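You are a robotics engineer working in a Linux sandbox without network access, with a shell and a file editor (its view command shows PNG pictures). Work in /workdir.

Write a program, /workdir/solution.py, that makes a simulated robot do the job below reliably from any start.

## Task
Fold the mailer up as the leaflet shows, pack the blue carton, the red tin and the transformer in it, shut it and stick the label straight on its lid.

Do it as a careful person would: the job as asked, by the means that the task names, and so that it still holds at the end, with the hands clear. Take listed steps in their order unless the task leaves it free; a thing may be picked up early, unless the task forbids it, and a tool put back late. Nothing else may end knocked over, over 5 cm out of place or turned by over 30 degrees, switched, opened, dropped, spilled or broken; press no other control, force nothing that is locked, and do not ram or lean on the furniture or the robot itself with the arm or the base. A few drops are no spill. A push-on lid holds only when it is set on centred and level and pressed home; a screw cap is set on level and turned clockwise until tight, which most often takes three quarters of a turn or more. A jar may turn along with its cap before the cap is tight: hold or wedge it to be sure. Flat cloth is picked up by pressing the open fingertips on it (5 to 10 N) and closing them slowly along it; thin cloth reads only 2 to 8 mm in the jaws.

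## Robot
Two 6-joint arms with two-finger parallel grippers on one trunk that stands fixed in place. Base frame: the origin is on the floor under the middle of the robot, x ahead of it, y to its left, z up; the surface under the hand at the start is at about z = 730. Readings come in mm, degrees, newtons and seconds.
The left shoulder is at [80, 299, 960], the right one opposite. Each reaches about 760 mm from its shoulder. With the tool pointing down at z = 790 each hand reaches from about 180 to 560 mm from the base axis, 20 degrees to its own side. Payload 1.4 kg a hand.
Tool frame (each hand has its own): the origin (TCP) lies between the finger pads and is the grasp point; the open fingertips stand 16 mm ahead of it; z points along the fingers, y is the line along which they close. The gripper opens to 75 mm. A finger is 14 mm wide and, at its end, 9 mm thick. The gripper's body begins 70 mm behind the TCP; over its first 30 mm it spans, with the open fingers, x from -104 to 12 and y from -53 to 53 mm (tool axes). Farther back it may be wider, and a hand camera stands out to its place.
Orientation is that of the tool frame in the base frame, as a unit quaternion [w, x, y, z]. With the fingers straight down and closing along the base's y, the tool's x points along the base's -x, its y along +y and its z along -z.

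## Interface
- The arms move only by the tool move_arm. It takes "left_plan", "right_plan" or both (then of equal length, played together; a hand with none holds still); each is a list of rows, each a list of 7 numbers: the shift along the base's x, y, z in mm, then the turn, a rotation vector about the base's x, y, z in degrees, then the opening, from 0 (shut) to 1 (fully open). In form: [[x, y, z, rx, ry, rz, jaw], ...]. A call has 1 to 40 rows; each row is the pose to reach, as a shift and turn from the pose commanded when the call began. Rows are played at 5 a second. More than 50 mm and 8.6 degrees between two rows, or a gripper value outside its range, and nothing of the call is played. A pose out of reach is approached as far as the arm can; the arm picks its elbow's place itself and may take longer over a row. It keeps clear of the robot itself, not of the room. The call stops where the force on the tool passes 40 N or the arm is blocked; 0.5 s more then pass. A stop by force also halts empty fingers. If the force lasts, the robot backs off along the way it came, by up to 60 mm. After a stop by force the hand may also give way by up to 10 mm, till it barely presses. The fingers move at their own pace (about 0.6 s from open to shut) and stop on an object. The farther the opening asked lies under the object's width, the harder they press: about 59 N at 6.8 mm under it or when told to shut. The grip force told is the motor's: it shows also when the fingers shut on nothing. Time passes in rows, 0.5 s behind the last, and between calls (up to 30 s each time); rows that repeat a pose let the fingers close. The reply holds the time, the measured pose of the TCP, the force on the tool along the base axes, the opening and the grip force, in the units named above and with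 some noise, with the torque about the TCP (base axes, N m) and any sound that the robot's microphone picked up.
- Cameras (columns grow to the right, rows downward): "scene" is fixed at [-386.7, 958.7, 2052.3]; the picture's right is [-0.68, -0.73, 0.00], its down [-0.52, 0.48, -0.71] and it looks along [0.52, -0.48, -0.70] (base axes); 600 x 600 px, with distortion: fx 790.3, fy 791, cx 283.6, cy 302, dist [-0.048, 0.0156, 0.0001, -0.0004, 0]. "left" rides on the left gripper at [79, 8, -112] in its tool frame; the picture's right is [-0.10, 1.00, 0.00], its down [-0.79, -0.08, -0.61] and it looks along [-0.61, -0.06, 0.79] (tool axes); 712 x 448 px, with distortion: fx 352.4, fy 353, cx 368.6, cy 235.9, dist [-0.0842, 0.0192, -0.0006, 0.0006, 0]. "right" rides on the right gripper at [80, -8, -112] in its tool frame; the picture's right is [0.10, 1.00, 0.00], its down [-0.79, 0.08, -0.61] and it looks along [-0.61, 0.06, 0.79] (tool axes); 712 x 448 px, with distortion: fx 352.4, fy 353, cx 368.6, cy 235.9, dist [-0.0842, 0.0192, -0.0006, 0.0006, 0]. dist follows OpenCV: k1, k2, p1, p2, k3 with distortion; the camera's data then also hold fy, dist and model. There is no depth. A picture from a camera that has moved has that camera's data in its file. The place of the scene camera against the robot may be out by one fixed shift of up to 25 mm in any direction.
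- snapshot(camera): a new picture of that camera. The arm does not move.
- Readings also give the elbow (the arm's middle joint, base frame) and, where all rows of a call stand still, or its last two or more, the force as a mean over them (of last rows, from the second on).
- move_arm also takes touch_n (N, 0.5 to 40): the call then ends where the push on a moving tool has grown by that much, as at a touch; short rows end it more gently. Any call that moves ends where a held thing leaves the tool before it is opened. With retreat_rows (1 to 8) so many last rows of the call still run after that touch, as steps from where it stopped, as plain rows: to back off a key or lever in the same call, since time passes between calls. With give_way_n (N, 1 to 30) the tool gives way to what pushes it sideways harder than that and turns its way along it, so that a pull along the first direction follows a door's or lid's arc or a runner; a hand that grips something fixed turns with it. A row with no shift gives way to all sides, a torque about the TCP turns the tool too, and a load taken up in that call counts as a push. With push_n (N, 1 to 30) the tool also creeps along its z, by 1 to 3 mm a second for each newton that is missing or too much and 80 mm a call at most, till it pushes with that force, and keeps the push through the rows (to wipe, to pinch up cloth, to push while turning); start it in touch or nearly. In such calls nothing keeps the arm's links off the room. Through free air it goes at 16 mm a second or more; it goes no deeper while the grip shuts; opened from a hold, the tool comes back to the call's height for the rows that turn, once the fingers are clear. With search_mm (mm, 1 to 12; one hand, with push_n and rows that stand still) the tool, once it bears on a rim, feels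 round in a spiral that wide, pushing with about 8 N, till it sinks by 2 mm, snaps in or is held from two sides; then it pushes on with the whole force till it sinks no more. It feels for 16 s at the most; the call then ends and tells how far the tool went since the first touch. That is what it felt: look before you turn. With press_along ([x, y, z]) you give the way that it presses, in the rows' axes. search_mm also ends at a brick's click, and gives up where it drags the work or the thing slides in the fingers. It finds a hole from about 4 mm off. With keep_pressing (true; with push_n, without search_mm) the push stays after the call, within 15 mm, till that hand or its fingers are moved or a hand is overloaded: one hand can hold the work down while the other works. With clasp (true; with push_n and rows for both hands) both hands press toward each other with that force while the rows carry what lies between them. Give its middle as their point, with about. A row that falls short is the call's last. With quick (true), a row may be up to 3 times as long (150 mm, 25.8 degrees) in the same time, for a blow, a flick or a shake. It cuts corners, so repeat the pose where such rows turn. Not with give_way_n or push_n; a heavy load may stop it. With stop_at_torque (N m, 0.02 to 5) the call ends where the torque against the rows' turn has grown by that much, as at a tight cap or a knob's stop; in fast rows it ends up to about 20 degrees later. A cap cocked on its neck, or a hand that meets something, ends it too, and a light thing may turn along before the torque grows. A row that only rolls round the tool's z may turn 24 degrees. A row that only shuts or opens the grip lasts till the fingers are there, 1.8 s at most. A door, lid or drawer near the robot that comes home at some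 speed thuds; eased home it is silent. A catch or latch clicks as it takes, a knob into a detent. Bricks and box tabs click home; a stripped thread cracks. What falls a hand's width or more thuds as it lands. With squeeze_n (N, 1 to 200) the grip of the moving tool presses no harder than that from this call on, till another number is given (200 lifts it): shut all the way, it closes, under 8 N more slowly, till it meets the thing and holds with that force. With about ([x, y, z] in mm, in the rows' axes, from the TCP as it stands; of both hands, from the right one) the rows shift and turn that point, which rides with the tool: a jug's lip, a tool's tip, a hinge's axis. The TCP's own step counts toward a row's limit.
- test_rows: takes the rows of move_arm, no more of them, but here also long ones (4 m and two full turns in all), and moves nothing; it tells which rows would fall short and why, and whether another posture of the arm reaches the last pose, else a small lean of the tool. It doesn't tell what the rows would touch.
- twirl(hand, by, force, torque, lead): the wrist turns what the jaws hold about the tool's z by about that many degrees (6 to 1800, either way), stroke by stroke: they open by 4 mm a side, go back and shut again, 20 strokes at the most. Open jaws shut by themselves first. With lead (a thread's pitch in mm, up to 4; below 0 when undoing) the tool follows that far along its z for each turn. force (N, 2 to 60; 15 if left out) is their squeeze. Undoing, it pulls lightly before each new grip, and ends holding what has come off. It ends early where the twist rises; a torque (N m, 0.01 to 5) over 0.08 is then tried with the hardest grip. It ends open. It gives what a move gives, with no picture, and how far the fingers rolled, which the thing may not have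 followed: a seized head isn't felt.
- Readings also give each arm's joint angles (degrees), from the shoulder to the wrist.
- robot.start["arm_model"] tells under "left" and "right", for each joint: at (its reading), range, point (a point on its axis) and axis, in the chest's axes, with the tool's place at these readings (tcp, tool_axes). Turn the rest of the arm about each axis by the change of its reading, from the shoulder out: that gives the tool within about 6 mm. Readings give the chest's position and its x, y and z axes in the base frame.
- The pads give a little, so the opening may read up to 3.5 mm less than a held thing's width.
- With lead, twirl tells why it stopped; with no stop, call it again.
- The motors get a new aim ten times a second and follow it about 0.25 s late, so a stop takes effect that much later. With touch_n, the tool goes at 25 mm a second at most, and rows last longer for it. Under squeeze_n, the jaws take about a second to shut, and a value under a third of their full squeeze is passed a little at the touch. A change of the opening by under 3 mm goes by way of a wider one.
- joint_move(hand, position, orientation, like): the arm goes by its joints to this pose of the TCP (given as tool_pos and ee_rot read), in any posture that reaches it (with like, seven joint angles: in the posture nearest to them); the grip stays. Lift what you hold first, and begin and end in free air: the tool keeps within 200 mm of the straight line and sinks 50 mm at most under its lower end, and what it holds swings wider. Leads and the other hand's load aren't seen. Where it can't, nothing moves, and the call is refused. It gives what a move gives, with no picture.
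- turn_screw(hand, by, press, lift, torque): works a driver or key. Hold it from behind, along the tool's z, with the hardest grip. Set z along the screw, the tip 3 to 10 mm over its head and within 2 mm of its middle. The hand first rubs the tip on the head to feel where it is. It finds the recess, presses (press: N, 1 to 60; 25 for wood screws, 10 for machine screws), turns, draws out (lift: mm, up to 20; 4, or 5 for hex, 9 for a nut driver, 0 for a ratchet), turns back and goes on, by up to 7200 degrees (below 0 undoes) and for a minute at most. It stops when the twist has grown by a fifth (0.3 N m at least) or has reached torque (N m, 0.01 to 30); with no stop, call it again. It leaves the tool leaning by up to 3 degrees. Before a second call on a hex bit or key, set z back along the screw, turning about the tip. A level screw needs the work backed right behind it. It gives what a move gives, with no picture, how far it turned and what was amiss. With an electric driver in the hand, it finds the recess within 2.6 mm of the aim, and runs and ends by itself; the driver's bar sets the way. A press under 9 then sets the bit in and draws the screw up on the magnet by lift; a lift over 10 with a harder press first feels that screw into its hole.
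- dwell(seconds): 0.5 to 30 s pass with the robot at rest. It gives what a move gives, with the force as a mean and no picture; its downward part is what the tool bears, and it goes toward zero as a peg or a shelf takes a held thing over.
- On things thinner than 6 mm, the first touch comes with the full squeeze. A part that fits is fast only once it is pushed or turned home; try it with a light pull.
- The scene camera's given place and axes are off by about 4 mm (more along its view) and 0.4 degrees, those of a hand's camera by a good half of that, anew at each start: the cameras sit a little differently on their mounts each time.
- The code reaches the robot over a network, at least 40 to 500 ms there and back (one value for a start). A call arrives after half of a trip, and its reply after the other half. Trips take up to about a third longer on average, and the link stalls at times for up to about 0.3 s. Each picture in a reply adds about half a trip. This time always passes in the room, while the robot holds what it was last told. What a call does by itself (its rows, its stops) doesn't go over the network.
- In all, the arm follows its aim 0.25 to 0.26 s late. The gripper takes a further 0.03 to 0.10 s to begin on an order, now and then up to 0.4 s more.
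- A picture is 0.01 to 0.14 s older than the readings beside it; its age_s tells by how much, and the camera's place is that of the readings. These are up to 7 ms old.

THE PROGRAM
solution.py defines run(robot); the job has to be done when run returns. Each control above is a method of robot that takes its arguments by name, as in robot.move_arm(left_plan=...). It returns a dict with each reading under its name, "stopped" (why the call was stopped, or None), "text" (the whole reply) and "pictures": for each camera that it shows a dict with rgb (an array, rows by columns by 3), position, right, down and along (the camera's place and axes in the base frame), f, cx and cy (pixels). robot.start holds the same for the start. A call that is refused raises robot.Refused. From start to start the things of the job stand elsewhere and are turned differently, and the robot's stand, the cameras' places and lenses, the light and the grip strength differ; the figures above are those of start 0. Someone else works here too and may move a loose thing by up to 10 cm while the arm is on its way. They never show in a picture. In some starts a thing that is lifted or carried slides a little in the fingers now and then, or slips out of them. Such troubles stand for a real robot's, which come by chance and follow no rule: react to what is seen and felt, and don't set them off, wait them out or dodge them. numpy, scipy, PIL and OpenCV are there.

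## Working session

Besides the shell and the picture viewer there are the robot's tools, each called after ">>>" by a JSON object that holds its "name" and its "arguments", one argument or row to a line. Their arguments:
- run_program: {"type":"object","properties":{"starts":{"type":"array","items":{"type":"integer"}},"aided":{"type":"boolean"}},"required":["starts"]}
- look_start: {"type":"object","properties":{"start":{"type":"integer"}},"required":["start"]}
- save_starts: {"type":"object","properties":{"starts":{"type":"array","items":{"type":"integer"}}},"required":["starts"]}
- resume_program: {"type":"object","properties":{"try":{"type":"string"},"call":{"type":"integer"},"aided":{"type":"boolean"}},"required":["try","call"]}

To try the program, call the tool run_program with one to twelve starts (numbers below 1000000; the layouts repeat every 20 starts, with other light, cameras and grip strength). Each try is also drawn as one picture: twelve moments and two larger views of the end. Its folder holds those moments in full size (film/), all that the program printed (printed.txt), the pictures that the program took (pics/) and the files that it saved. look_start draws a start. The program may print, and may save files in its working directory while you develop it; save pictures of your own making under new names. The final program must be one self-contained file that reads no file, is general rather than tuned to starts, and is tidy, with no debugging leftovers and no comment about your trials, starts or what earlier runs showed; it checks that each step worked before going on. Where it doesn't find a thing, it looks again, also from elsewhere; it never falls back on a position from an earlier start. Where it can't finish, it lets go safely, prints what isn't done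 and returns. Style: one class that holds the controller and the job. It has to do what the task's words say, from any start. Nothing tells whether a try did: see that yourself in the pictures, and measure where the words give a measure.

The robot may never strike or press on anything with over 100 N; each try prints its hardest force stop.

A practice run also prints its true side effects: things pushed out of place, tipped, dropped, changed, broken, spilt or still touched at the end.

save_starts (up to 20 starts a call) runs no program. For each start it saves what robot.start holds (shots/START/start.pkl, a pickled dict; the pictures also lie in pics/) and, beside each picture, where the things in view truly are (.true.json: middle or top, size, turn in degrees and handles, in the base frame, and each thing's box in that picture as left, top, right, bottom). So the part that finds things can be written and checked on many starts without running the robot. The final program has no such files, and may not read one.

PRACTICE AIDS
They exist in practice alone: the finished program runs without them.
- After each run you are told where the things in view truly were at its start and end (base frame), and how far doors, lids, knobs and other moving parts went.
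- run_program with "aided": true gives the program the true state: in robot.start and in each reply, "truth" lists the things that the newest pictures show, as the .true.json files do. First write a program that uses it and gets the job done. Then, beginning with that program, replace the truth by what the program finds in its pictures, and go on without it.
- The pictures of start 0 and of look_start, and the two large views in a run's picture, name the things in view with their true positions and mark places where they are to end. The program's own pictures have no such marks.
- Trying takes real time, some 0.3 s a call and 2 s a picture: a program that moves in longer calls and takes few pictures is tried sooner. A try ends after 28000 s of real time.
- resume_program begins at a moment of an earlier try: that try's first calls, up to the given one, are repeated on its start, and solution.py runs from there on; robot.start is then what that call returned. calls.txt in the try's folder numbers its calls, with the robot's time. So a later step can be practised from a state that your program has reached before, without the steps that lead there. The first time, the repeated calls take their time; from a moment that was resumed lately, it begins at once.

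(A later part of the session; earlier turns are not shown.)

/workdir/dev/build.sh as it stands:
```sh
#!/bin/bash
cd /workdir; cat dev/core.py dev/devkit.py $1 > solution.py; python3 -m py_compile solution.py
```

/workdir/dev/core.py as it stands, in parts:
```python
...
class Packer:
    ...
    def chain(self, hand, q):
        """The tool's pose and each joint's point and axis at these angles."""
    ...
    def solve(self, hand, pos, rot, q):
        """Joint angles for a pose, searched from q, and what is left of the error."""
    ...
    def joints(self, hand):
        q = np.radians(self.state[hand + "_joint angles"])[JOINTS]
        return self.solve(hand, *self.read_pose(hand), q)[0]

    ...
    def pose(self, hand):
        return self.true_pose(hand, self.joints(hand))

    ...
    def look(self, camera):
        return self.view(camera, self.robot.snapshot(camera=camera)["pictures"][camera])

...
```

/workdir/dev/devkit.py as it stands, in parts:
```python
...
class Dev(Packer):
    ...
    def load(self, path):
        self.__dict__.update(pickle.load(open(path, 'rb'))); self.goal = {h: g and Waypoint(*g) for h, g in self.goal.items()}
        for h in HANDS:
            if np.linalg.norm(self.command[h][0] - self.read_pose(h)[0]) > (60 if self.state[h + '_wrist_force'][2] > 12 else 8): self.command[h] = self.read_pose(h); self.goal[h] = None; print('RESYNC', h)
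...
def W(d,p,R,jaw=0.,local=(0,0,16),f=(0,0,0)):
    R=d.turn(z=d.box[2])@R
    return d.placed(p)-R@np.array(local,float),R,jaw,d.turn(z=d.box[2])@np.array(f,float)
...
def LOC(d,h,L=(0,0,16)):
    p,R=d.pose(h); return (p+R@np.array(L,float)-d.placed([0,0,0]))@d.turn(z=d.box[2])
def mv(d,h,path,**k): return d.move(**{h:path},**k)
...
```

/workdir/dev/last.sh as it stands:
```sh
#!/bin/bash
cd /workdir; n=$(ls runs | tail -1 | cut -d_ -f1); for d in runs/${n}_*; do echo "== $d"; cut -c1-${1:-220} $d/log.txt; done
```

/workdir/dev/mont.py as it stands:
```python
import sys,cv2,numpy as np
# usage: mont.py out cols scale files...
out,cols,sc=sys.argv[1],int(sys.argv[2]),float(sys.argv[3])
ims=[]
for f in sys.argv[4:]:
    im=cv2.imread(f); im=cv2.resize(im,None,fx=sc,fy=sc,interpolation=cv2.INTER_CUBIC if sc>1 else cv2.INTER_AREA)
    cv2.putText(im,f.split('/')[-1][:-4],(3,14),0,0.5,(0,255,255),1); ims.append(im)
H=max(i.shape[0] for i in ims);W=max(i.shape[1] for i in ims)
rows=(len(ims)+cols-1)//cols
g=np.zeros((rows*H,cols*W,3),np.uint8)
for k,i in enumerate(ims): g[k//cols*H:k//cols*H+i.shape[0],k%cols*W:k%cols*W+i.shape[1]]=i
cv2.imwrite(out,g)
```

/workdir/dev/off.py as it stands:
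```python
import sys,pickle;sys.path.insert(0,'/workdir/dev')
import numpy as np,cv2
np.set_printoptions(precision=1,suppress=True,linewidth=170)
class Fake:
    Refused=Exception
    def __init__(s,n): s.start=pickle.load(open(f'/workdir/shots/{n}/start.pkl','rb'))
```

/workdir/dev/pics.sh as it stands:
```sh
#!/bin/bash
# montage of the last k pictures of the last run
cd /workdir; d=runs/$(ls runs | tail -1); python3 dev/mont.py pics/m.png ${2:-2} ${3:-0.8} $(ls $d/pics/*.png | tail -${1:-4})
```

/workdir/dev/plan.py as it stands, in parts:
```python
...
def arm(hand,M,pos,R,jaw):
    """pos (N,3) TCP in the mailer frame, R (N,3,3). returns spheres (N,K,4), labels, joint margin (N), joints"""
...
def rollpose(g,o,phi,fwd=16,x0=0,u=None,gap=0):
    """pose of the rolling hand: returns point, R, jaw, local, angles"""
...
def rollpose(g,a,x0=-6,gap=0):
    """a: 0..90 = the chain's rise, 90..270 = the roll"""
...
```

>>> {"name": "resume_program", "arguments": {
  "try": "057_start9",
  "call": 114,
  "aided": true
}}

```text
start 9: the program ran to its end; ended at 253 s after 2 calls; force stops 0; side effects: spares box is still touched; picture: runs/058_start9/film.png
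truly, at the start (base frame, mm): mailer middle [324.0, 65.0, 742.0], turned -90.0 degrees; blue carton middle [545.0, 303.0, 752.0], turned 91.0 degrees; mailer inside top [328.0, 65.0, 744.0], turned -90.0 degrees; red tin middle [370.0, 329.0, 751.0], turned -144.0 degrees; transformer middle [545.0, 369.0, 752.0], turned 177.0 degrees; label middle [492.0, -210.0, 816.0], turned -90.0 degrees; mailer right front ear middle [237.0, -51.0, 742.0], turned to -0.0 degrees (shut 90.0, open 0.0); mailer right outer wall middle [324.0, -58.0, 742.0], turned to 0.0 degrees (shut 90.0, open 0.0); mailer right wall top middle [324.0, -90.0, 742.0], turned to -0.0 degrees (shut 90.0, open 0.0); mailer right inner wall middle [324.0, -122.0, 742.0], turned to -0.0 degrees (shut 90.0, open 0.0); mailer left inner wall middle [324.0, 252.0, 742.0], turned to -0.0 degrees (shut 90.0, open 0.0); mailer front wall middle [236.0, 65.0, 742.0], turned to 0.0 degrees (shut 90.0, open 0.0); mailer left wall top middle [324.0, 220.0, 742.0], turned to -0.0 degrees (shut 90.0, open 0.0); mailer right back ear middle [411.0, -51.0, 742.0], turned to 0.0 degrees (shut 90.0, open 0.0); mailer left outer wall middle [324.0, 187.0, 742.0], turned to 0.0 degrees (shut 90.0, open 0.0); packing board middle [394.0, 65.0, 735.0], turned -90.0 degrees
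truly, at the end (base frame, mm): mailer middle [324.0, 65.0, 742.0], turned -88.0 degrees; blue carton middle [545.0, 303.0, 752.0], turned 91.0 degrees; mailer inside top [328.0, 65.0, 744.0], turned -88.0 degrees; red tin middle [370.0, 329.0, 751.0], turned -144.0 degrees; transformer middle [545.0, 369.0, 752.0], turned 177.0 degrees; label middle [492.0, -210.0, 816.0], turned -90.0 degrees; mailer right front ear middle [287.0, -28.0, 776.0], turned to 85.7 degrees (shut 90.0, open 0.0); mailer front wall middle [258.0, 62.0, 770.0], turned to 75.8 degrees (shut 90.0, open 0.0); mailer left inner wall middle [316.0, 249.0, 758.0], turned to 1.3 degrees (shut 90.0, open 0.0); mailer right outer wall middle [329.0, -57.0, 743.0], turned to 0.1 degrees (shut 90.0, open 0.0); mailer right back ear middle [372.0, -28.0, 777.0], turned to 78.7 degrees (shut 90.0, open 0.0); mailer left wall top middle [317.0, 219.0, 745.0], turned to 22.0 degrees (shut 90.0, open 0.0); mailer right wall top middle [330.0, -90.0, 743.0], turned to 0.0 degrees (shut 90.0, open 0.0); mailer back wall middle [392.0, 68.0, 770.0], turned to 70.3 degrees (shut 90.0, open 0.0); packing board middle [394.0, 65.0, 735.0], turned -90.0 degrees; mailer left outer wall middle [318.0, 187.0, 743.0], turned to 0.8 degrees (shut 90.0, open 0.0)
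truly, parts that move: mailer right front ear turns from 90 (shut) to 0 (open) degrees: -0 at the start, -6.3 to 166 on the way, 85.7 at the end; mailer right outer wall turns from 90 (shut) to 0 (open) degrees: 0 at the start, 0 to 1.1 on the way, 0.1 at the end; mailer right wall top turns from 90 (shut) to 0 (open) degrees: -0 at the start, -0 to -0 on the way, 0 at the end; mailer right inner wall turns from 90 (shut) to 0 (open) degrees: -0 at the start, -0 to -0 on the way, -0 at the end; mailer left inner wall turns from 90 (shut) to 0 (open) degrees: -0 at the start, -0 to 14.5 on the way, 1.3 at the end; mailer front wall turns from 90 (shut) to 0 (open) degrees: 0 at the start, 0 to 139 on the way, 75.8 at the end; mailer left wall top turns from 90 (shut) to 0 (open) degrees: -0 at the start, -0 to 47.8 on the way, 22 at the end; mailer right back ear turns from 90 (shut) to 0 (open) degrees: 0 at the start, -0.1 to 153.5 on the way, 78.7 at the end
```

```bash
cd /workdir; dev/last.sh
```

```text
== runs/058_start9
[323.  65.   2.] {'F': 75.8, 'B': 70.3, 'lid': 0.5, 'flap': -0.0, 'wL': 0.2, 'wR': 0.7, 'eFL': 85.3, 'eFR': 85.7, 'eBL': 80.3, 'eBR': 78.7, 'oL': 0.8, 'tL': 22.0, 'iL': 1.3, 'oR': 0.1, 'tR': 0.0, 'iR': 0}
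   ! 252.5 the left forearm leant on something, up to 17 N | stops so far: 1 | stopped in row 8 (left hand): the arm was blocked (forearm on something outside); the commanded pose is now the measured one
ABORT #116 M(324,65,742) y2 t0  l err[  2.8 -30.9 -18.7] F[-2.1 -0.8  0.9] r err[ 0.9 -0.3 -1.8] F[-1.6 -2.3  7.8]
, in main
    roll1(d,'left'); upright_walls(d); d.look('scene'); roll2(d,'left'); d.look('left'); d.look('scene')
  File "solution.py", line 870, in roll1
    p,R,J,f=P(-4,40,out=26); mv(d,h,[(p-25*R[:,2],R,J),(p,R,J),P(-4,40,out=10)]); d.show('under',hands=[h])
  File "solution.py", line 538, in mv
    def mv(d,h,path,**k): return d.move(**{h:path},**k)
  File "solution.py", line 173, in move
    if not self.play(rows[:40], **options):
  File "solution.py", line 617, in play2
    ok=_play(self,rows,**o)
  File "solution.py", line 495, in play
    if not ok and getattr(self,'strict',True) and 'touch_n' not in o: self.show('ABORT', hands=HANDS); raise RuntimeError('stop')
RuntimeError: stop

real 5 s
```

```bash
cd /workdir; ls runs/058_start9 runs/058_start9/film | head -40; python3 dev/mont.py pics/m.png 2 1.0 $(ls runs/058_start9/film/* | tail -2)
```

```text
runs/058_start9:
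calls.txt
film
film.png
log.txt
pics
printed.txt
s116.pkl
solution.py

runs/058_start9/film:
00_87s.png
01_95s.png
02_110s.png
03_117s.png
04_136s.png
05_151s.png
06_173s.png
07_183s.png
08_210s.png
09_222s.png
10_250s.png
11_253s.png
```

View /workdir/pics/m.png

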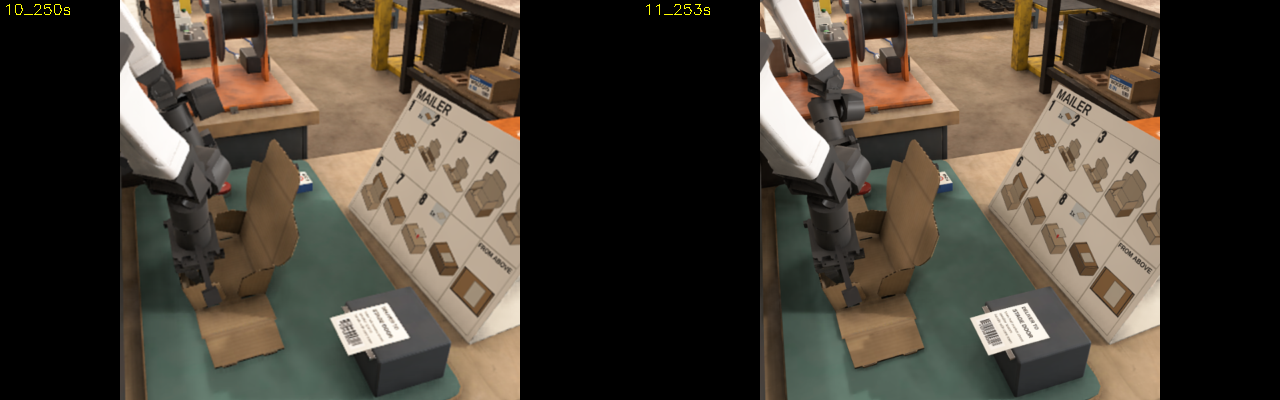

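```bash
cd /workdir; cat > /tmp/p.py <<'EOF'
import sys; sys.path.insert(0,'/workdir/dev')
from plan import *
p,R,J,L,A=rollpose(1,-4,40,gap=2)
p=p+[0,26,0]-25*R[:,2]; pos=p-R@np.array(L)
S,Lb,m,Jn=arm('left',(323,65),pos[None],R[None],0); print(Jn)
for l in ('cam','wrist','motor','link4','j5','fore'): print(l,(S[0][Lb==l]+[323,65,741,0]).round().tolist())
EOF
python3 /tmp/p.py; cat dev/geo.py | head -60; python3 - <<'EOF'
import json,glob
for f in sorted(glob.glob('/workdir/shots/9/pics/*scene*.true.json')):
    for t in json.load(open(f)): 
        if not t['name'].startswith('mailer '): print(t['name'],t.get('centre'),t.get('size'))
EOF
```

```text
[[ 32.8 122.6  37.8  49.1 -31.7]]
cam [[210.0, 395.0, 865.0, 19.0], [239.0, 387.0, 860.0, 8.0], [265.0, 381.0, 856.0, 8.0], [290.0, 377.0, 856.0, 10.0]]
wrist [[343.0, 384.0, 871.0, 33.0], [341.0, 397.0, 885.0, 33.0], [338.0, 411.0, 901.0, 33.0], [336.0, 425.0, 916.0, 33.0]]
motor [[377.0, 439.0, 902.0, 31.0], [393.0, 446.0, 898.0, 31.0], [408.0, 453.0, 894.0, 31.0]]
link4 [[390.0, 445.0, 898.0, 28.0], [376.0, 439.0, 940.0, 28.0], [361.0, 432.0, 982.0, 28.0]]
j5 [[357.0, 417.0, 984.0, 34.0], [348.0, 439.0, 984.0, 34.0]]
fore [[353.0, 428.0, 984.0, 30.0], [332.0, 419.0, 1012.0, 30.0], [312.0, 410.0, 1041.0, 30.0], [291.0, 401.0, 1069.0, 30.0], [271.0, 392.0, 1097.0, 30.0], [250.0, 383.0, 1125.0, 30.0], [230.0, 374.0, 1154.0, 30.0], [209.0, 365.0, 1182.0, 30.0]]
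import sys,pickle;sys.path.insert(0,'/workdir/dev')
from off import *
from core import *
T=Packer.turn
c=lambda a:np.cos(np.radians(a)); s=lambda a:np.sin(np.radians(a))
def tool_spheres(jaw):
    S=[]
    for sg in(-1,1):
        y=sg*37.5*jaw
        for z,x0,th in((12,-7,7.5),(5,-13,8),(-3,-21,10),(-13,-31,13),(-25,-43,16),(-38,-55,19),(-52,-85,23)):
            r=th/2
            for x in np.linspace(x0+r,7-r,int((7-x0)/th)+1): S.append((x,y+sg*r,z,r))
    n=len(S)
    for x in np.linspace(-89,-3,5):
        for y in np.linspace(-38,38,4): S.append((x,y,-80,16))
    for z in(-110,-130): S.append((-44,0,z,33))
    S+= [(88,0,-127,19),(60,0,-115,8),(35,0,-105,8),(10,0,-100,10)]
    return np.array(S),n
def spheres(p,h,q,jaw=0.):
    pos,rot,P,A=p.chain(h,q)
    S,n=tool_spheres(jaw); out=[np.c_[pos+S[:,:3]@rot.T,S[:,3]]]; lab=['finger']*n+['body']*20+['wrist']*2+['cam']*4
    def add(a,b,r,k,name):
        out.append(np.c_[np.linspace(a,b,k),np.full(k,r)]); lab.extend([name]*k)
    W=pos+rot@np.array([-44,0,-166.]); u=p.unit(P[4]-W)
    add(W+15*rot[:,2],W-5*rot[:,2],32,2,'wrist')
    add(W+45*u,W+80*u,31,3,'motor')
    add(W+60*u,P[3]+10*u,28,3,'link4')
    add(P[3]-12*A[3],P[3]+12*A[3],34,2,'j5')
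    add(P[3],P[2],30,8,'fore')
    return np.vstack(out),lab
def boxdist(S,lo,hi):
    q=np.maximum(lo-S[:,:3],S[:,:3]-hi)
    return np.linalg.norm(np.maximum(q,0),axis=1)+np.minimum(q.max(1),0)-S[:,3]
def pairdist(A,B): return np.linalg.norm(A[:,None,:3]-B[None,:,:3],axis=2)-A[:,None,3]-B[None,:,3]
def Q(p,h,pos,rot): return p.solve(h,pos,rot,p.model[h]['at'])[0]
if __name__=='__main__':
    p=Packer(Fake(9)); D=pickle.load(open('/workdir/runs/016_start9/samples.pkl','rb'))
    one=[d for d in D if 'right' not in d]
    SS=[spheres(p,'left',Q(p,'left',*d['left'])) for d in one]
    bad=np.array([("robot's body" in d['text']) and 'no clear' in d['text'] for d in one]); ok=np.array(['every row' in d['text'] for d in one])
    print(bad.sum(),ok.sum(),len(one))
    res=[]
    for x in range(120,180,5):
      for z0 in range(800,880,10):
        for z1 in range(870,930,10):
          dd=np.array([boxdist(S,np.array([-150,-450,z0]),np.array([x,450,z1])).min() for S,_ in SS])
          for m in range(0,30,4): res.append((((dd<m)&ok).sum()+((dd>=m)&bad).sum(),x,z0,z1,m))
    res.sort(); print(res[:12])
    _,x,z0,z1,m=res[0]
    for (S,l),b,o in zip(SS,bad,ok):
        dd=boxdist(S,np.array([-150,-450,z0]),np.array([x,450,z1]))
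        if (b and dd.min()>m) or (o and dd.min()<m): print('bad' if b else 'ok',l[dd.argmin()],round(dd.min()),end='; ')
    print()
    two=[d for d in D if 'right' in d]; R=[]
    for d in two:
        A,la=spheres(p,'left',Q(p,'left',*d['left']));B,lb=spheres(p,'right',Q(p,'right',*d['right']))
        M=pairdist(A,B);i,j=np.unravel_index(M.argmin(),M.shape)
        if 'every' in d['text'] or 'other arm' in d['text']: R.append((M.min(),'every' in d['text'],la[i],lb[j]))
    for lo in range(-20,70,5):
        r=[x for x in R if lo<=x[0]<lo+5]; print(lo,len(r),sum(x[1] for x in r),[x[2]+'-'+x[3] for x in r if not x[1]][:6] if lo>=15 else '')Traceback (most recent call last):
  File "<stdin>", line 4, in <module>
TypeError: string indices must be integers, not 'str'
```

View /workdir/runs/058_start9/film.png

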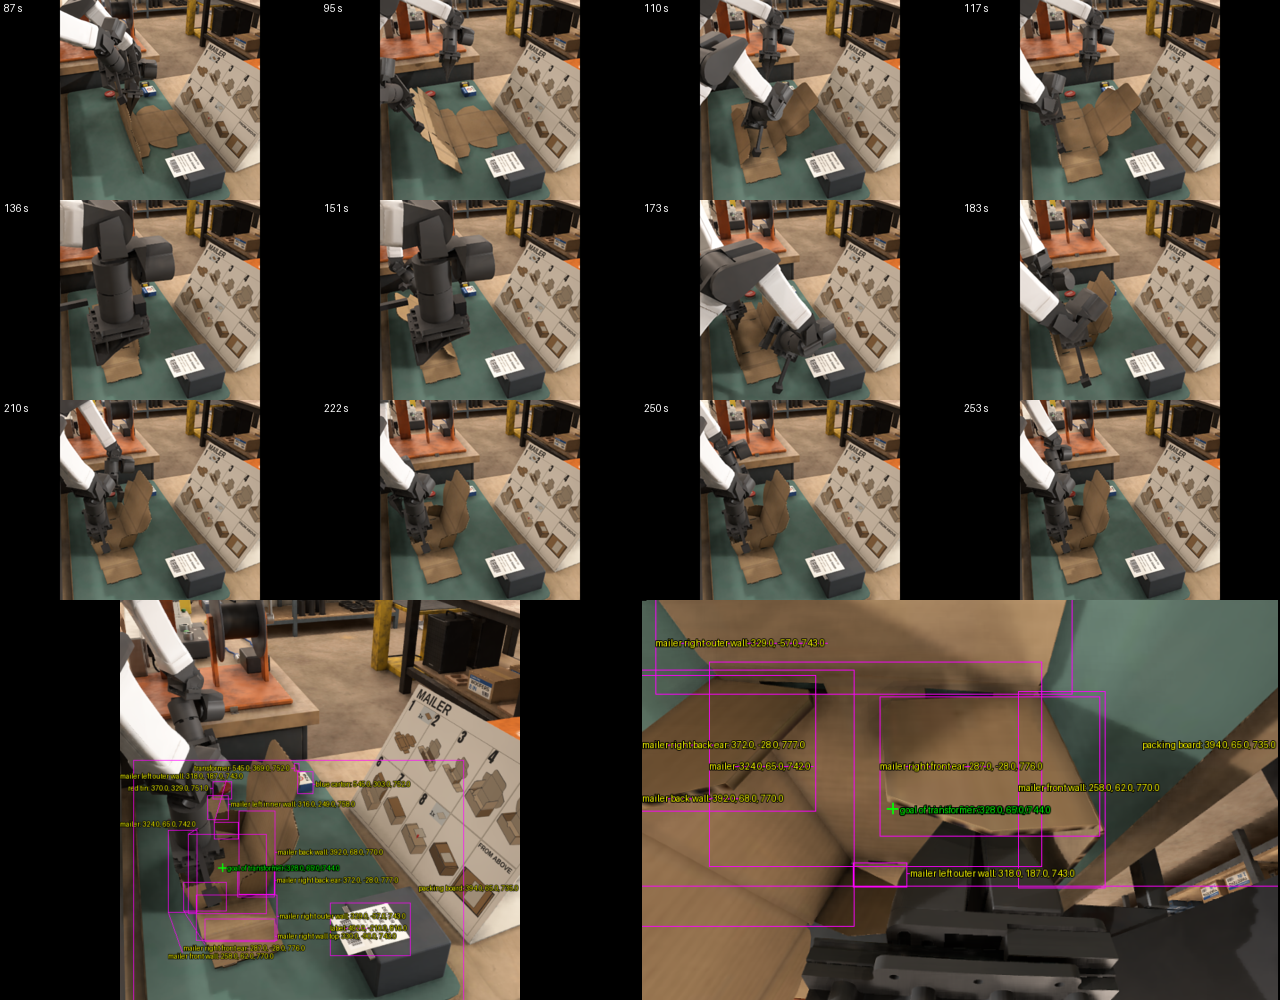

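```bash
cd /workdir; cat > dev/e22.py <<'EOF'
def main(robot):
    d = Dev(robot,'/workdir/runs/058_start9/s116.pkl')
    print(d.state['text'])
    q=d.joints('left'); print(d.chain('left',q)[2]); print(d.pose('left'))
    d.look('scene'); d.look('left')
EOF
dev/build.sh dev/e22.py; tail -4 runs/058_start9/calls.txt
```

```text
113 247.9 s move_arm
114 250.2 s move_arm
115 250.3 s snapshot
116 252.5 s move_arm
```

>>> {"name": "resume_program", "arguments": {
  "try": "058_start9",
  "call": 116,
  "aided": true
}}

```text
start 9: the program ran to its end; ended at 253 s after 2 calls; force stops 0; side effects: spares box is still touched; picture: runs/059_start9/film.png
truly, at the start (base frame, mm): mailer middle [324.0, 65.0, 742.0], turned -90.0 degrees; blue carton middle [545.0, 303.0, 752.0], turned 91.0 degrees; mailer inside top [328.0, 65.0, 744.0], turned -90.0 degrees; red tin middle [370.0, 329.0, 751.0], turned -144.0 degrees; transformer middle [545.0, 369.0, 752.0], turned 177.0 degrees; label middle [492.0, -210.0, 816.0], turned -90.0 degrees; mailer right front ear middle [237.0, -51.0, 742.0], turned to -0.0 degrees (shut 90.0, open 0.0); mailer right outer wall middle [324.0, -58.0, 742.0], turned to 0.0 degrees (shut 90.0, open 0.0); mailer right wall top middle [324.0, -90.0, 742.0], turned to -0.0 degrees (shut 90.0, open 0.0); mailer right inner wall middle [324.0, -122.0, 742.0], turned to -0.0 degrees (shut 90.0, open 0.0); mailer left inner wall middle [324.0, 252.0, 742.0], turned to -0.0 degrees (shut 90.0, open 0.0); mailer front wall middle [236.0, 65.0, 742.0], turned to 0.0 degrees (shut 90.0, open 0.0); mailer left wall top middle [324.0, 220.0, 742.0], turned to -0.0 degrees (shut 90.0, open 0.0); mailer right back ear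 middle [411.0, -51.0, 742.0], turned to 0.0 degrees (shut 90.0, open 0.0); mailer left outer wall middle [324.0, 187.0, 742.0], turned to 0.0 degrees (shut 90.0, open 0.0); packing board middle [394.0, 65.0, 735.0], turned -90.0 degrees
truly, at the end (base frame, mm): mailer middle [324.0, 65.0, 742.0], turned -88.0 degrees; blue carton middle [545.0, 303.0, 752.0], turned 91.0 degrees; mailer inside top [328.0, 65.0, 744.0], turned -88.0 degrees; red tin middle [370.0, 329.0, 751.0], turned -144.0 degrees; transformer middle [545.0, 369.0, 752.0], turned 177.0 degrees; label middle [492.0, -210.0, 816.0], turned -90.0 degrees; mailer right front ear middle [287.0, -28.0, 776.0], turned to 85.7 degrees (shut 90.0, open 0.0); mailer front wall middle [258.0, 62.0, 770.0], turned to 75.8 degrees (shut 90.0, open 0.0); mailer left inner wall middle [316.0, 249.0, 758.0], turned to 1.3 degrees (shut 90.0, open 0.0); mailer right outer wall middle [329.0, -57.0, 743.0], turned to 0.1 degrees (shut 90.0, open 0.0); mailer right back ear middle [372.0, -28.0, 777.0], turned to 78.7 degrees (shut 90.0, open 0.0); mailer left wall top middle [317.0, 219.0, 745.0], turned to 22.0 degrees (shut 90.0, open 0.0); mailer right wall top middle [330.0, -90.0, 743.0], turned to -0.0 degrees (shut 90.0, open 0.0); mailer back wall middle [392.0, 68.0, 770.0], turned to 70.3 degrees (shut 90.0, open 0.0); packing board middle [394.0, 65.0, 735.0], turned -90.0 degrees; mailer left outer wall middle [318.0, 187.0, 743.0], turned to 0.8 degrees (shut 90.0, open 0.0)
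truly, parts that move: mailer right front ear turns from 90 (shut) to 0 (open) degrees: -0 at the start, -0 to 85.7 on the way, 85.7 at the end; mailer right outer wall turns from 90 (shut) to 0 (open) degrees: 0 at the start, 0 to 0.1 on the way, 0.1 at the end; mailer right wall top turns from 90 (shut) to 0 (open) degrees: -0 at the start, -0 to -0 on the way, -0 at the end; mailer right inner wall turns from 90 (shut) to 0 (open) degrees: -0 at the start, -0 to -0 on the way, -0 at the end; mailer left inner wall turns from 90 (shut) to 0 (open) degrees: -0 at the start, -0 to 1.3 on the way, 1.3 at the end; mailer front wall turns from 90 (shut) to 0 (open) degrees: 0 at the start, 0 to 75.8 on the way, 75.8 at the end; mailer left wall top turns from 90 (shut) to 0 (open) degrees: -0 at the start, -0 to 22 on the way, 22 at the end; mailer right back ear turns from 90 (shut) to 0 (open) degrees: 0 at the start, 0 to 78.7 on the way, 78.7 at the end
```

```bash
cd /workdir; dev/last.sh 400; dev/pics.sh 2 2 1.0
```

```text
== runs/059_start9
clock: 252.4
left_tool_pos: [295.5, 304.2, 782.8]
left_ee_rot: [0.033, -0.027, 0.938, -0.343]
left_wrist_force: [0.6, 1.0, 0.5]
left_moment: [-0.03, 0.04, -0.05]
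left_width: 0.1
left_grasp_force: 39.8
left_joint angles: [-23.3, 31.0, 0.0, 126.1, 36.1, 51.5, -24.7]
left_elbow: [203.0, 361.2, 1185.5]
right_tool_pos: [287.4, 18.5, 760.8]
right_ee_rot: [-0.134, 0.711, -0.678, -0.131]
right_wrist_force: [-1.5, -0.6, 8.1]
right_moment: [-0.03, 0.0, 0.04]
right_width: 0.2
right_grasp_force: 41.7
right_joint angles: [52.8, 34.7, 0.0, 112.9, 15.1, 76.9, -38.0]
right_elbow: [161.5, -163.8, 1177.6]
left joints allow a turn about the tool's z of: [90.0, -150.0]
the left forearm leant on something, up to 16 N
chest position: [0.1, -0.1, 960.0]
chest axes: [[1.0, 0.0, 0.0002], [0.0, 1.0, 0.0001], [-0.0002, -0.0001, 1.0]]
stops so far: 1
stopped in row 8 (left hand): the arm was blocked (forearm on something outside); the commanded pose is now the measured one
[[  60.2  300.   919.1]
 [  78.6  307.8  960. ]
 [ 203.6  361.6 1186.2]
 [ 341.5  421.   983.5]
 [ 361.3  429.5  902.4]
 [ 328.8  391.6  884.5]]
(array([302.1, 307. , 783.2]), array([[-1. ,  0.1,  0.1],
       [-0. ,  0.8, -0.6],
       [-0.1, -0.6, -0.8]]))
real 3 s
```

View /workdir/pics/m.png

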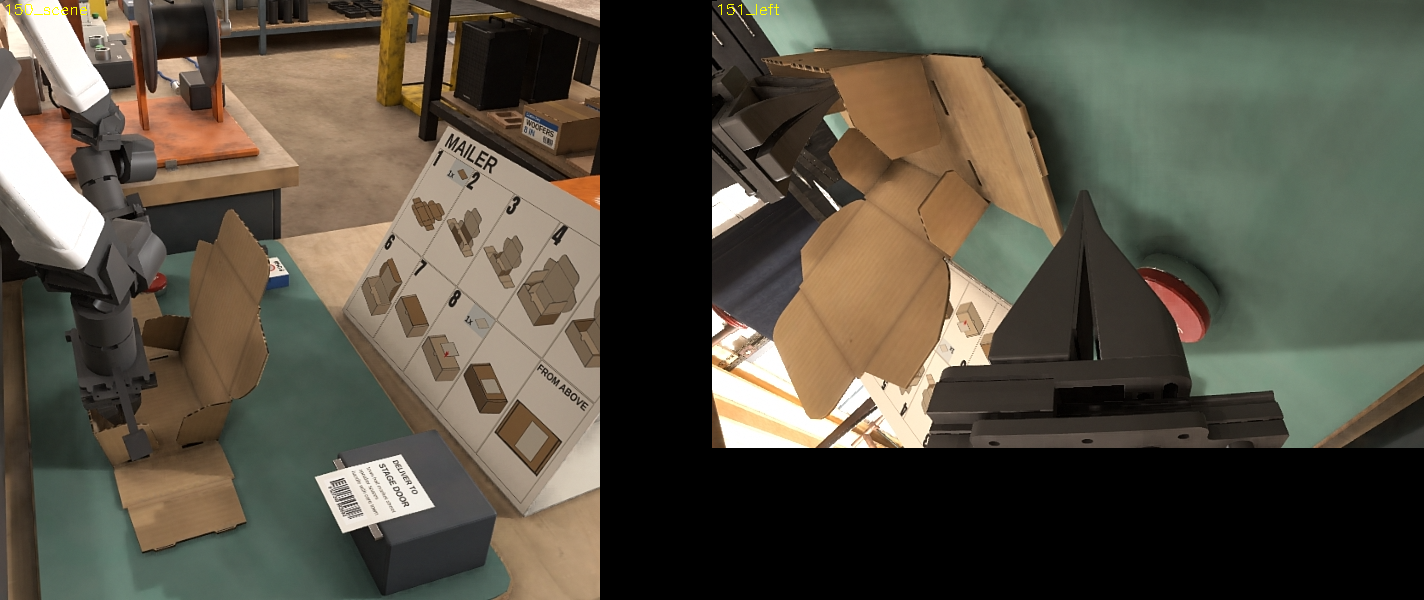

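```bash
cd /workdir; grep -H "^under" runs/0[45]*/log.txt | cut -c1-200; grep -H "leant" runs/*/log.txt | cut -c1-200; cat > dev/e22.py <<'EOF'
def main(robot):
    d = Dev(robot,'/workdir/runs/058_start9/s116.pkl'); d.strict=False; h='left'
    def go(tag,p,R):
        mv(d,h,[W(d,p,R,0)],hold=1,step=12); q=d.state['left_joint angles']
        print(tag,LOC(d,h),d.state['left_wrist_force'],d.state['left_moment'],q,np.degrees(d.solve(h,*d.command[h],d.joints(h))[0]-d.joints(h)))
    go('a',[-9,235,60],rot(-8,25,0))
    go('b',[-9,235,60],rot(-8,42,0))
    go('c',[15,235,60],rot(-8,42,0))
    go('d',[15,235,35],rot(-8,42,0))
    go('e',[15,220,20],rot(-8,42,0))
    go('f',[-9,220,20],rot(-8,42,0))
    go('g',[-9,220,20],rot(0,42,0))
    go('h',[-9,235,35],rot(0,42,0))
EOF
dev/build.sh dev/e22.py
```

```text
runs/048_start9/log.txt:under #101 oR=-0 tR=19.9 r err[1.8 7.  0.6] F[  0.3 -12.2  10.9]
runs/052_start9/log.txt:under #114 M(333,58,742) y3 t0 tL=21.6 iL=2.2 l err[ 0.7 -4.   2.1] F[-0.3  6.   0.9]
runs/058_start9/log.txt:   ! 252.5 the left forearm leant on something, up to 17 N | stops so far: 1 | stopped in row 8 (left hand): the arm was blocked (forearm on something outside); the commanded p
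runs/059_start9/log.txt:the left forearm leant on something, up to 16 N
```

>>> {"name": "resume_program", "arguments": {
  "try": "058_start9",
  "call": 116,
  "aided": true
}}

```text
start 9: the program ran to its end; ended at 264 s after 8 calls; force stops 0; side effects: spares box is still touched; picture: runs/060_start9/film.png
truly, at the start (base frame, mm): mailer middle [324.0, 65.0, 742.0], turned -90.0 degrees; blue carton middle [545.0, 303.0, 752.0], turned 91.0 degrees; mailer inside top [328.0, 65.0, 744.0], turned -90.0 degrees; red tin middle [370.0, 329.0, 751.0], turned -144.0 degrees; transformer middle [545.0, 369.0, 752.0], turned 177.0 degrees; label middle [492.0, -210.0, 816.0], turned -90.0 degrees; mailer right front ear middle [237.0, -51.0, 742.0], turned to -0.0 degrees (shut 90.0, open 0.0); mailer right outer wall middle [324.0, -58.0, 742.0], turned to 0.0 degrees (shut 90.0, open 0.0); mailer right wall top middle [324.0, -90.0, 742.0], turned to -0.0 degrees (shut 90.0, open 0.0); mailer right inner wall middle [324.0, -122.0, 742.0], turned to -0.0 degrees (shut 90.0, open 0.0); mailer left inner wall middle [324.0, 252.0, 742.0], turned to -0.0 degrees (shut 90.0, open 0.0); mailer front wall middle [236.0, 65.0, 742.0], turned to 0.0 degrees (shut 90.0, open 0.0); mailer left wall top middle [324.0, 220.0, 742.0], turned to -0.0 degrees (shut 90.0, open 0.0); mailer right back ear middle [411.0, -51.0, 742.0], turned to 0.0 degrees (shut 90.0, open 0.0); mailer left outer wall middle [324.0, 187.0, 742.0], turned to 0.0 degrees (shut 90.0, open 0.0); packing board middle [394.0, 65.0, 735.0], turned -90.0 degrees
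truly, at the end (base frame, mm): mailer middle [324.0, 65.0, 742.0], turned -88.0 degrees; blue carton middle [545.0, 303.0, 752.0], turned 91.0 degrees; mailer inside top [328.0, 65.0, 744.0], turned -88.0 degrees; red tin middle [370.0, 329.0, 751.0], turned -144.0 degrees; transformer middle [545.0, 369.0, 752.0], turned 177.0 degrees; label middle [492.0, -210.0, 816.0], turned -90.0 degrees; mailer right front ear middle [287.0, -28.0, 776.0], turned to 85.7 degrees (shut 90.0, open 0.0); mailer front wall middle [258.0, 62.0, 770.0], turned to 75.8 degrees (shut 90.0, open 0.0); mailer left inner wall middle [316.0, 249.0, 758.0], turned to 1.3 degrees (shut 90.0, open 0.0); mailer right outer wall middle [329.0, -57.0, 743.0], turned to 0.1 degrees (shut 90.0, open 0.0); mailer left wall top middle [317.0, 220.0, 745.0], turned to 22.0 degrees (shut 90.0, open 0.0); mailer right back ear middle [372.0, -28.0, 777.0], turned to 78.7 degrees (shut 90.0, open 0.0); mailer right wall top middle [330.0, -90.0, 743.0], turned to -0.0 degrees (shut 90.0, open 0.0); mailer back wall middle [392.0, 68.0, 770.0], turned to 70.3 degrees (shut 90.0, open 0.0); packing board middle [394.0, 65.0, 735.0], turned -90.0 degrees; mailer left outer wall middle [318.0, 187.0, 743.0], turned to 0.9 degrees (shut 90.0, open 0.0)
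truly, parts that move: mailer right front ear turns from 90 (shut) to 0 (open) degrees: -0 at the start, -0 to 85.7 on the way, 85.7 at the end; mailer right outer wall turns from 90 (shut) to 0 (open) degrees: 0 at the start, 0 to 0.1 on the way, 0.1 at the end; mailer right wall top turns from 90 (shut) to 0 (open) degrees: -0 at the start, -0 to -0 on the way, -0 at the end; mailer right inner wall turns from 90 (shut) to 0 (open) degrees: -0 at the start, -0 to -0 on the way, -0 at the end; mailer left inner wall turns from 90 (shut) to 0 (open) degrees: -0 at the start, -0 to 1.3 on the way, 1.3 at the end; mailer front wall turns from 90 (shut) to 0 (open) degrees: 0 at the start, 0 to 75.8 on the way, 75.8 at the end; mailer left wall top turns from 90 (shut) to 0 (open) degrees: -0 at the start, -0 to 22.1 on the way, 22 at the end; mailer right back ear turns from 90 (shut) to 0 (open) degrees: 0 at the start, 0 to 78.7 on the way, 78.7 at the end
```

```bash
cd /workdir; dev/last.sh 300
```

```text
== runs/060_start9
   ! 254.3 the left forearm leant on something, up to 4 N | stops so far: 1
a [ -7.6 234.4  58.2] [-2.4, -0.8, 0.6] [-0.01, -0.03, 0.02] [-16.2, 16.3, 0.0, 131.1, 33.7, 64.9, -12.5] [ 0.  -0.1 -0.4  1.1  0.4  0.1]
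   ! 255.7 stops so far: 1
b [ -7.6 235.6  57.9] [-2.0, -1.1, 0.5] [0.03, 0.04, 0.02] [-24.3, 27.4, 0.0, 123.7, 43.3, 50.6, -26.2] [-0.   0.1 -0.4  1.2 -0.2 -0.6]
   ! 257.1 stops so far: 1
c [ 16.4 236.3  57.7] [-1.4, 0.0, 0.6] [0.05, -0.05, -0.02] [-22.7, 30.5, 0.0, 118.2, 44.3, 50.2, -24.6] [ 0.1  0.1 -0.4  1.2 -0.2 -0. ]
   ! 258.6 stops so far: 1
d [ 15.  236.7  34.4] [0.4, 0.1, 1.1] [0.01, 0.02, -0.01] [-22.8, 34.6, 0.0, 118.9, 40.0, 50.2, -24.6] [ 0.3  0.1 -0.2  0.3 -0.1  0.1]
   ! 259.8 the left forearm leant on something, up to 32 N | stops so far: 1
e [ 26.1 226.6  20.9] [-2.8, 1.5, 7.0] [0.07, -0.11, -0.02] [-20.4, 35.3, 0.0, 120.9, 32.2, 49.7, -21.4] [ 0.5  0.9  0.1  2.2 -0.1  0.3]
   ! 261.2 the left forearm leant on something, up to 18 N | stops so far: 1
f [ 12.2 225.6  15.3] [2.2, -2.6, 2.4] [0.17, -0.36, -0.02] [-21.1, 33.2, 0.0, 126.4, 27.3, 49.7, -22.7] [-0.3  0.2  0.3  5.3  0.1 -0.4]
   ! 262.5 the left forearm leant on something, up to 45 N | hardest press of base, trunk or arm so far: 43 N | stops so far: 2 | stopped in row 3 (left hand): the arm was blocked (forearm on something outside);
g [ -0.  223.3  30.1] [-3.2, -2.6, 7.1] [-0.02, 0.09, 0.0] [-20.5, 34.4, 0.0, 121.1, 39.4, 51.8, -21.1] [0. 0. 0. 0. 0. 0.]
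   ! 263.7 the left forearm leant on something, up to 33 N | hardest press of base, trunk or arm so far: 43 N | stops so far: 2
h [ -8.1 227.7  41.9] [0.8, -13.0, 8.5] [-0.04, 0.11, 0.03] [-21.4, 35.4, 0.0, 117.4, 47.9, 52.6, -24.0] [-1.5  1.2  0.1 -1.   0.4 -0.1]
real 18 s
```

View /workdir/pics/all_scene0.png

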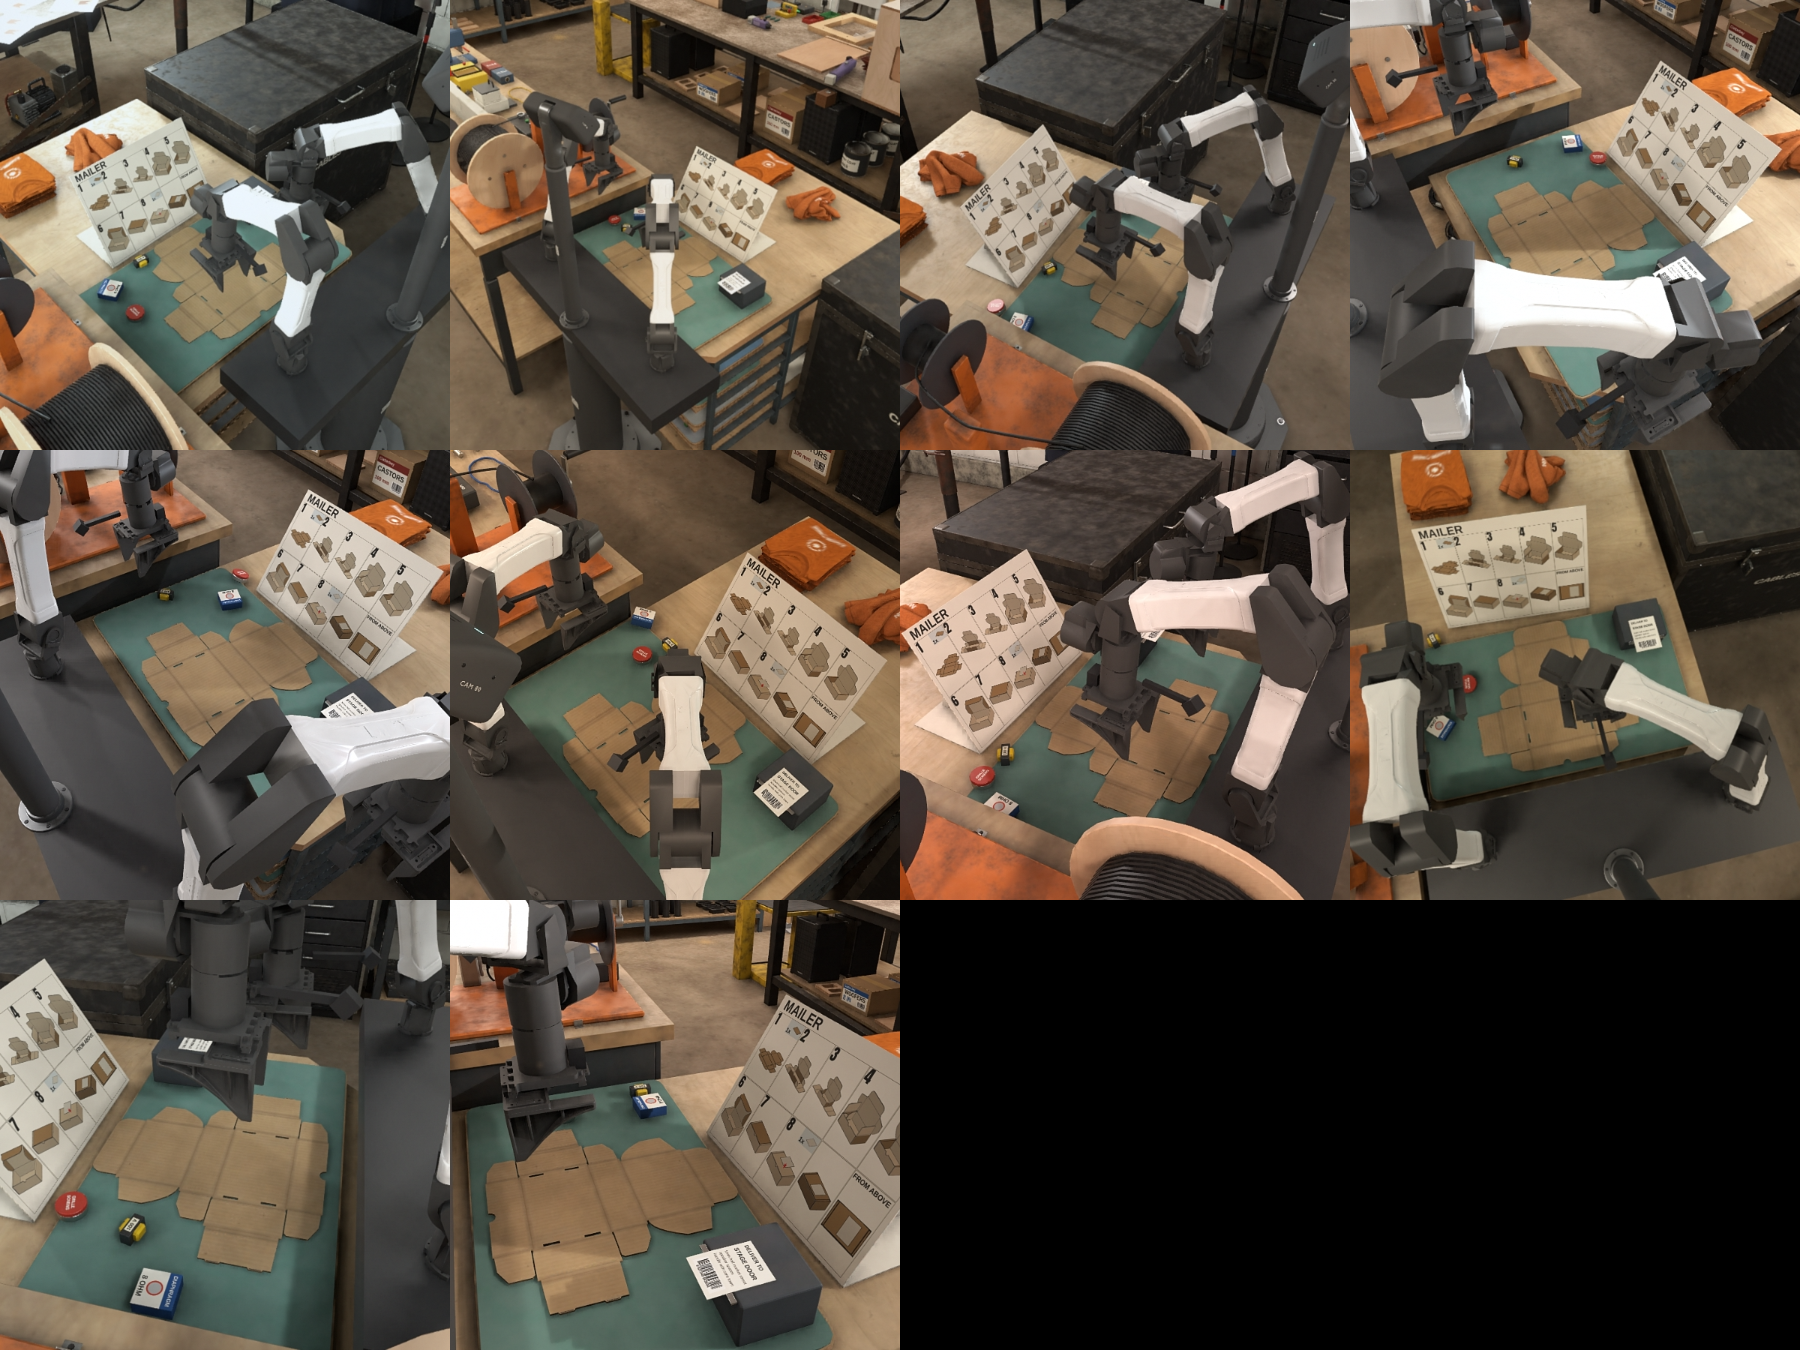

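```bash
cd /workdir; cat dev/off.py dev/offl.py dev/mont.py; python3 dev/mont.py pics/m.png 3 1.0 shots/{1,3,4,5,9,2}/pics/000_scene.png
```

```text
import sys,pickle;sys.path.insert(0,'/workdir/dev')
import numpy as np,cv2
np.set_printoptions(precision=1,suppress=True,linewidth=170)
class Fake:
    Refused=Exception
    def __init__(s,n): s.start=pickle.load(open(f'/workdir/shots/{n}/start.pkl','rb'))
# offline access to a saved dev state
import sys,pickle; sys.path.insert(0,'/workdir/dev')
exec(open('/workdir/dev/core.py').read()); exec(open('/workdir/dev/devkit.py').read())
def load(p):
    d=Dev.__new__(Dev); d.load(p); return d
import sys,cv2,numpy as np
# usage: mont.py out cols scale files...
out,cols,sc=sys.argv[1],int(sys.argv[2]),float(sys.argv[3])
ims=[]
for f in sys.argv[4:]:
    im=cv2.imread(f); im=cv2.resize(im,None,fx=sc,fy=sc,interpolation=cv2.INTER_CUBIC if sc>1 else cv2.INTER_AREA)
    cv2.putText(im,f.split('/')[-1][:-4],(3,14),0,0.5,(0,255,255),1); ims.append(im)
H=max(i.shape[0] for i in ims);W=max(i.shape[1] for i in ims)
rows=(len(ims)+cols-1)//cols
g=np.zeros((rows*H,cols*W,3),np.uint8)
for k,i in enumerate(ims): g[k//cols*H:k//cols*H+i.shape[0],k%cols*W:k%cols*W+i.shape[1]]=i
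cv2.imwrite(out,g)
```

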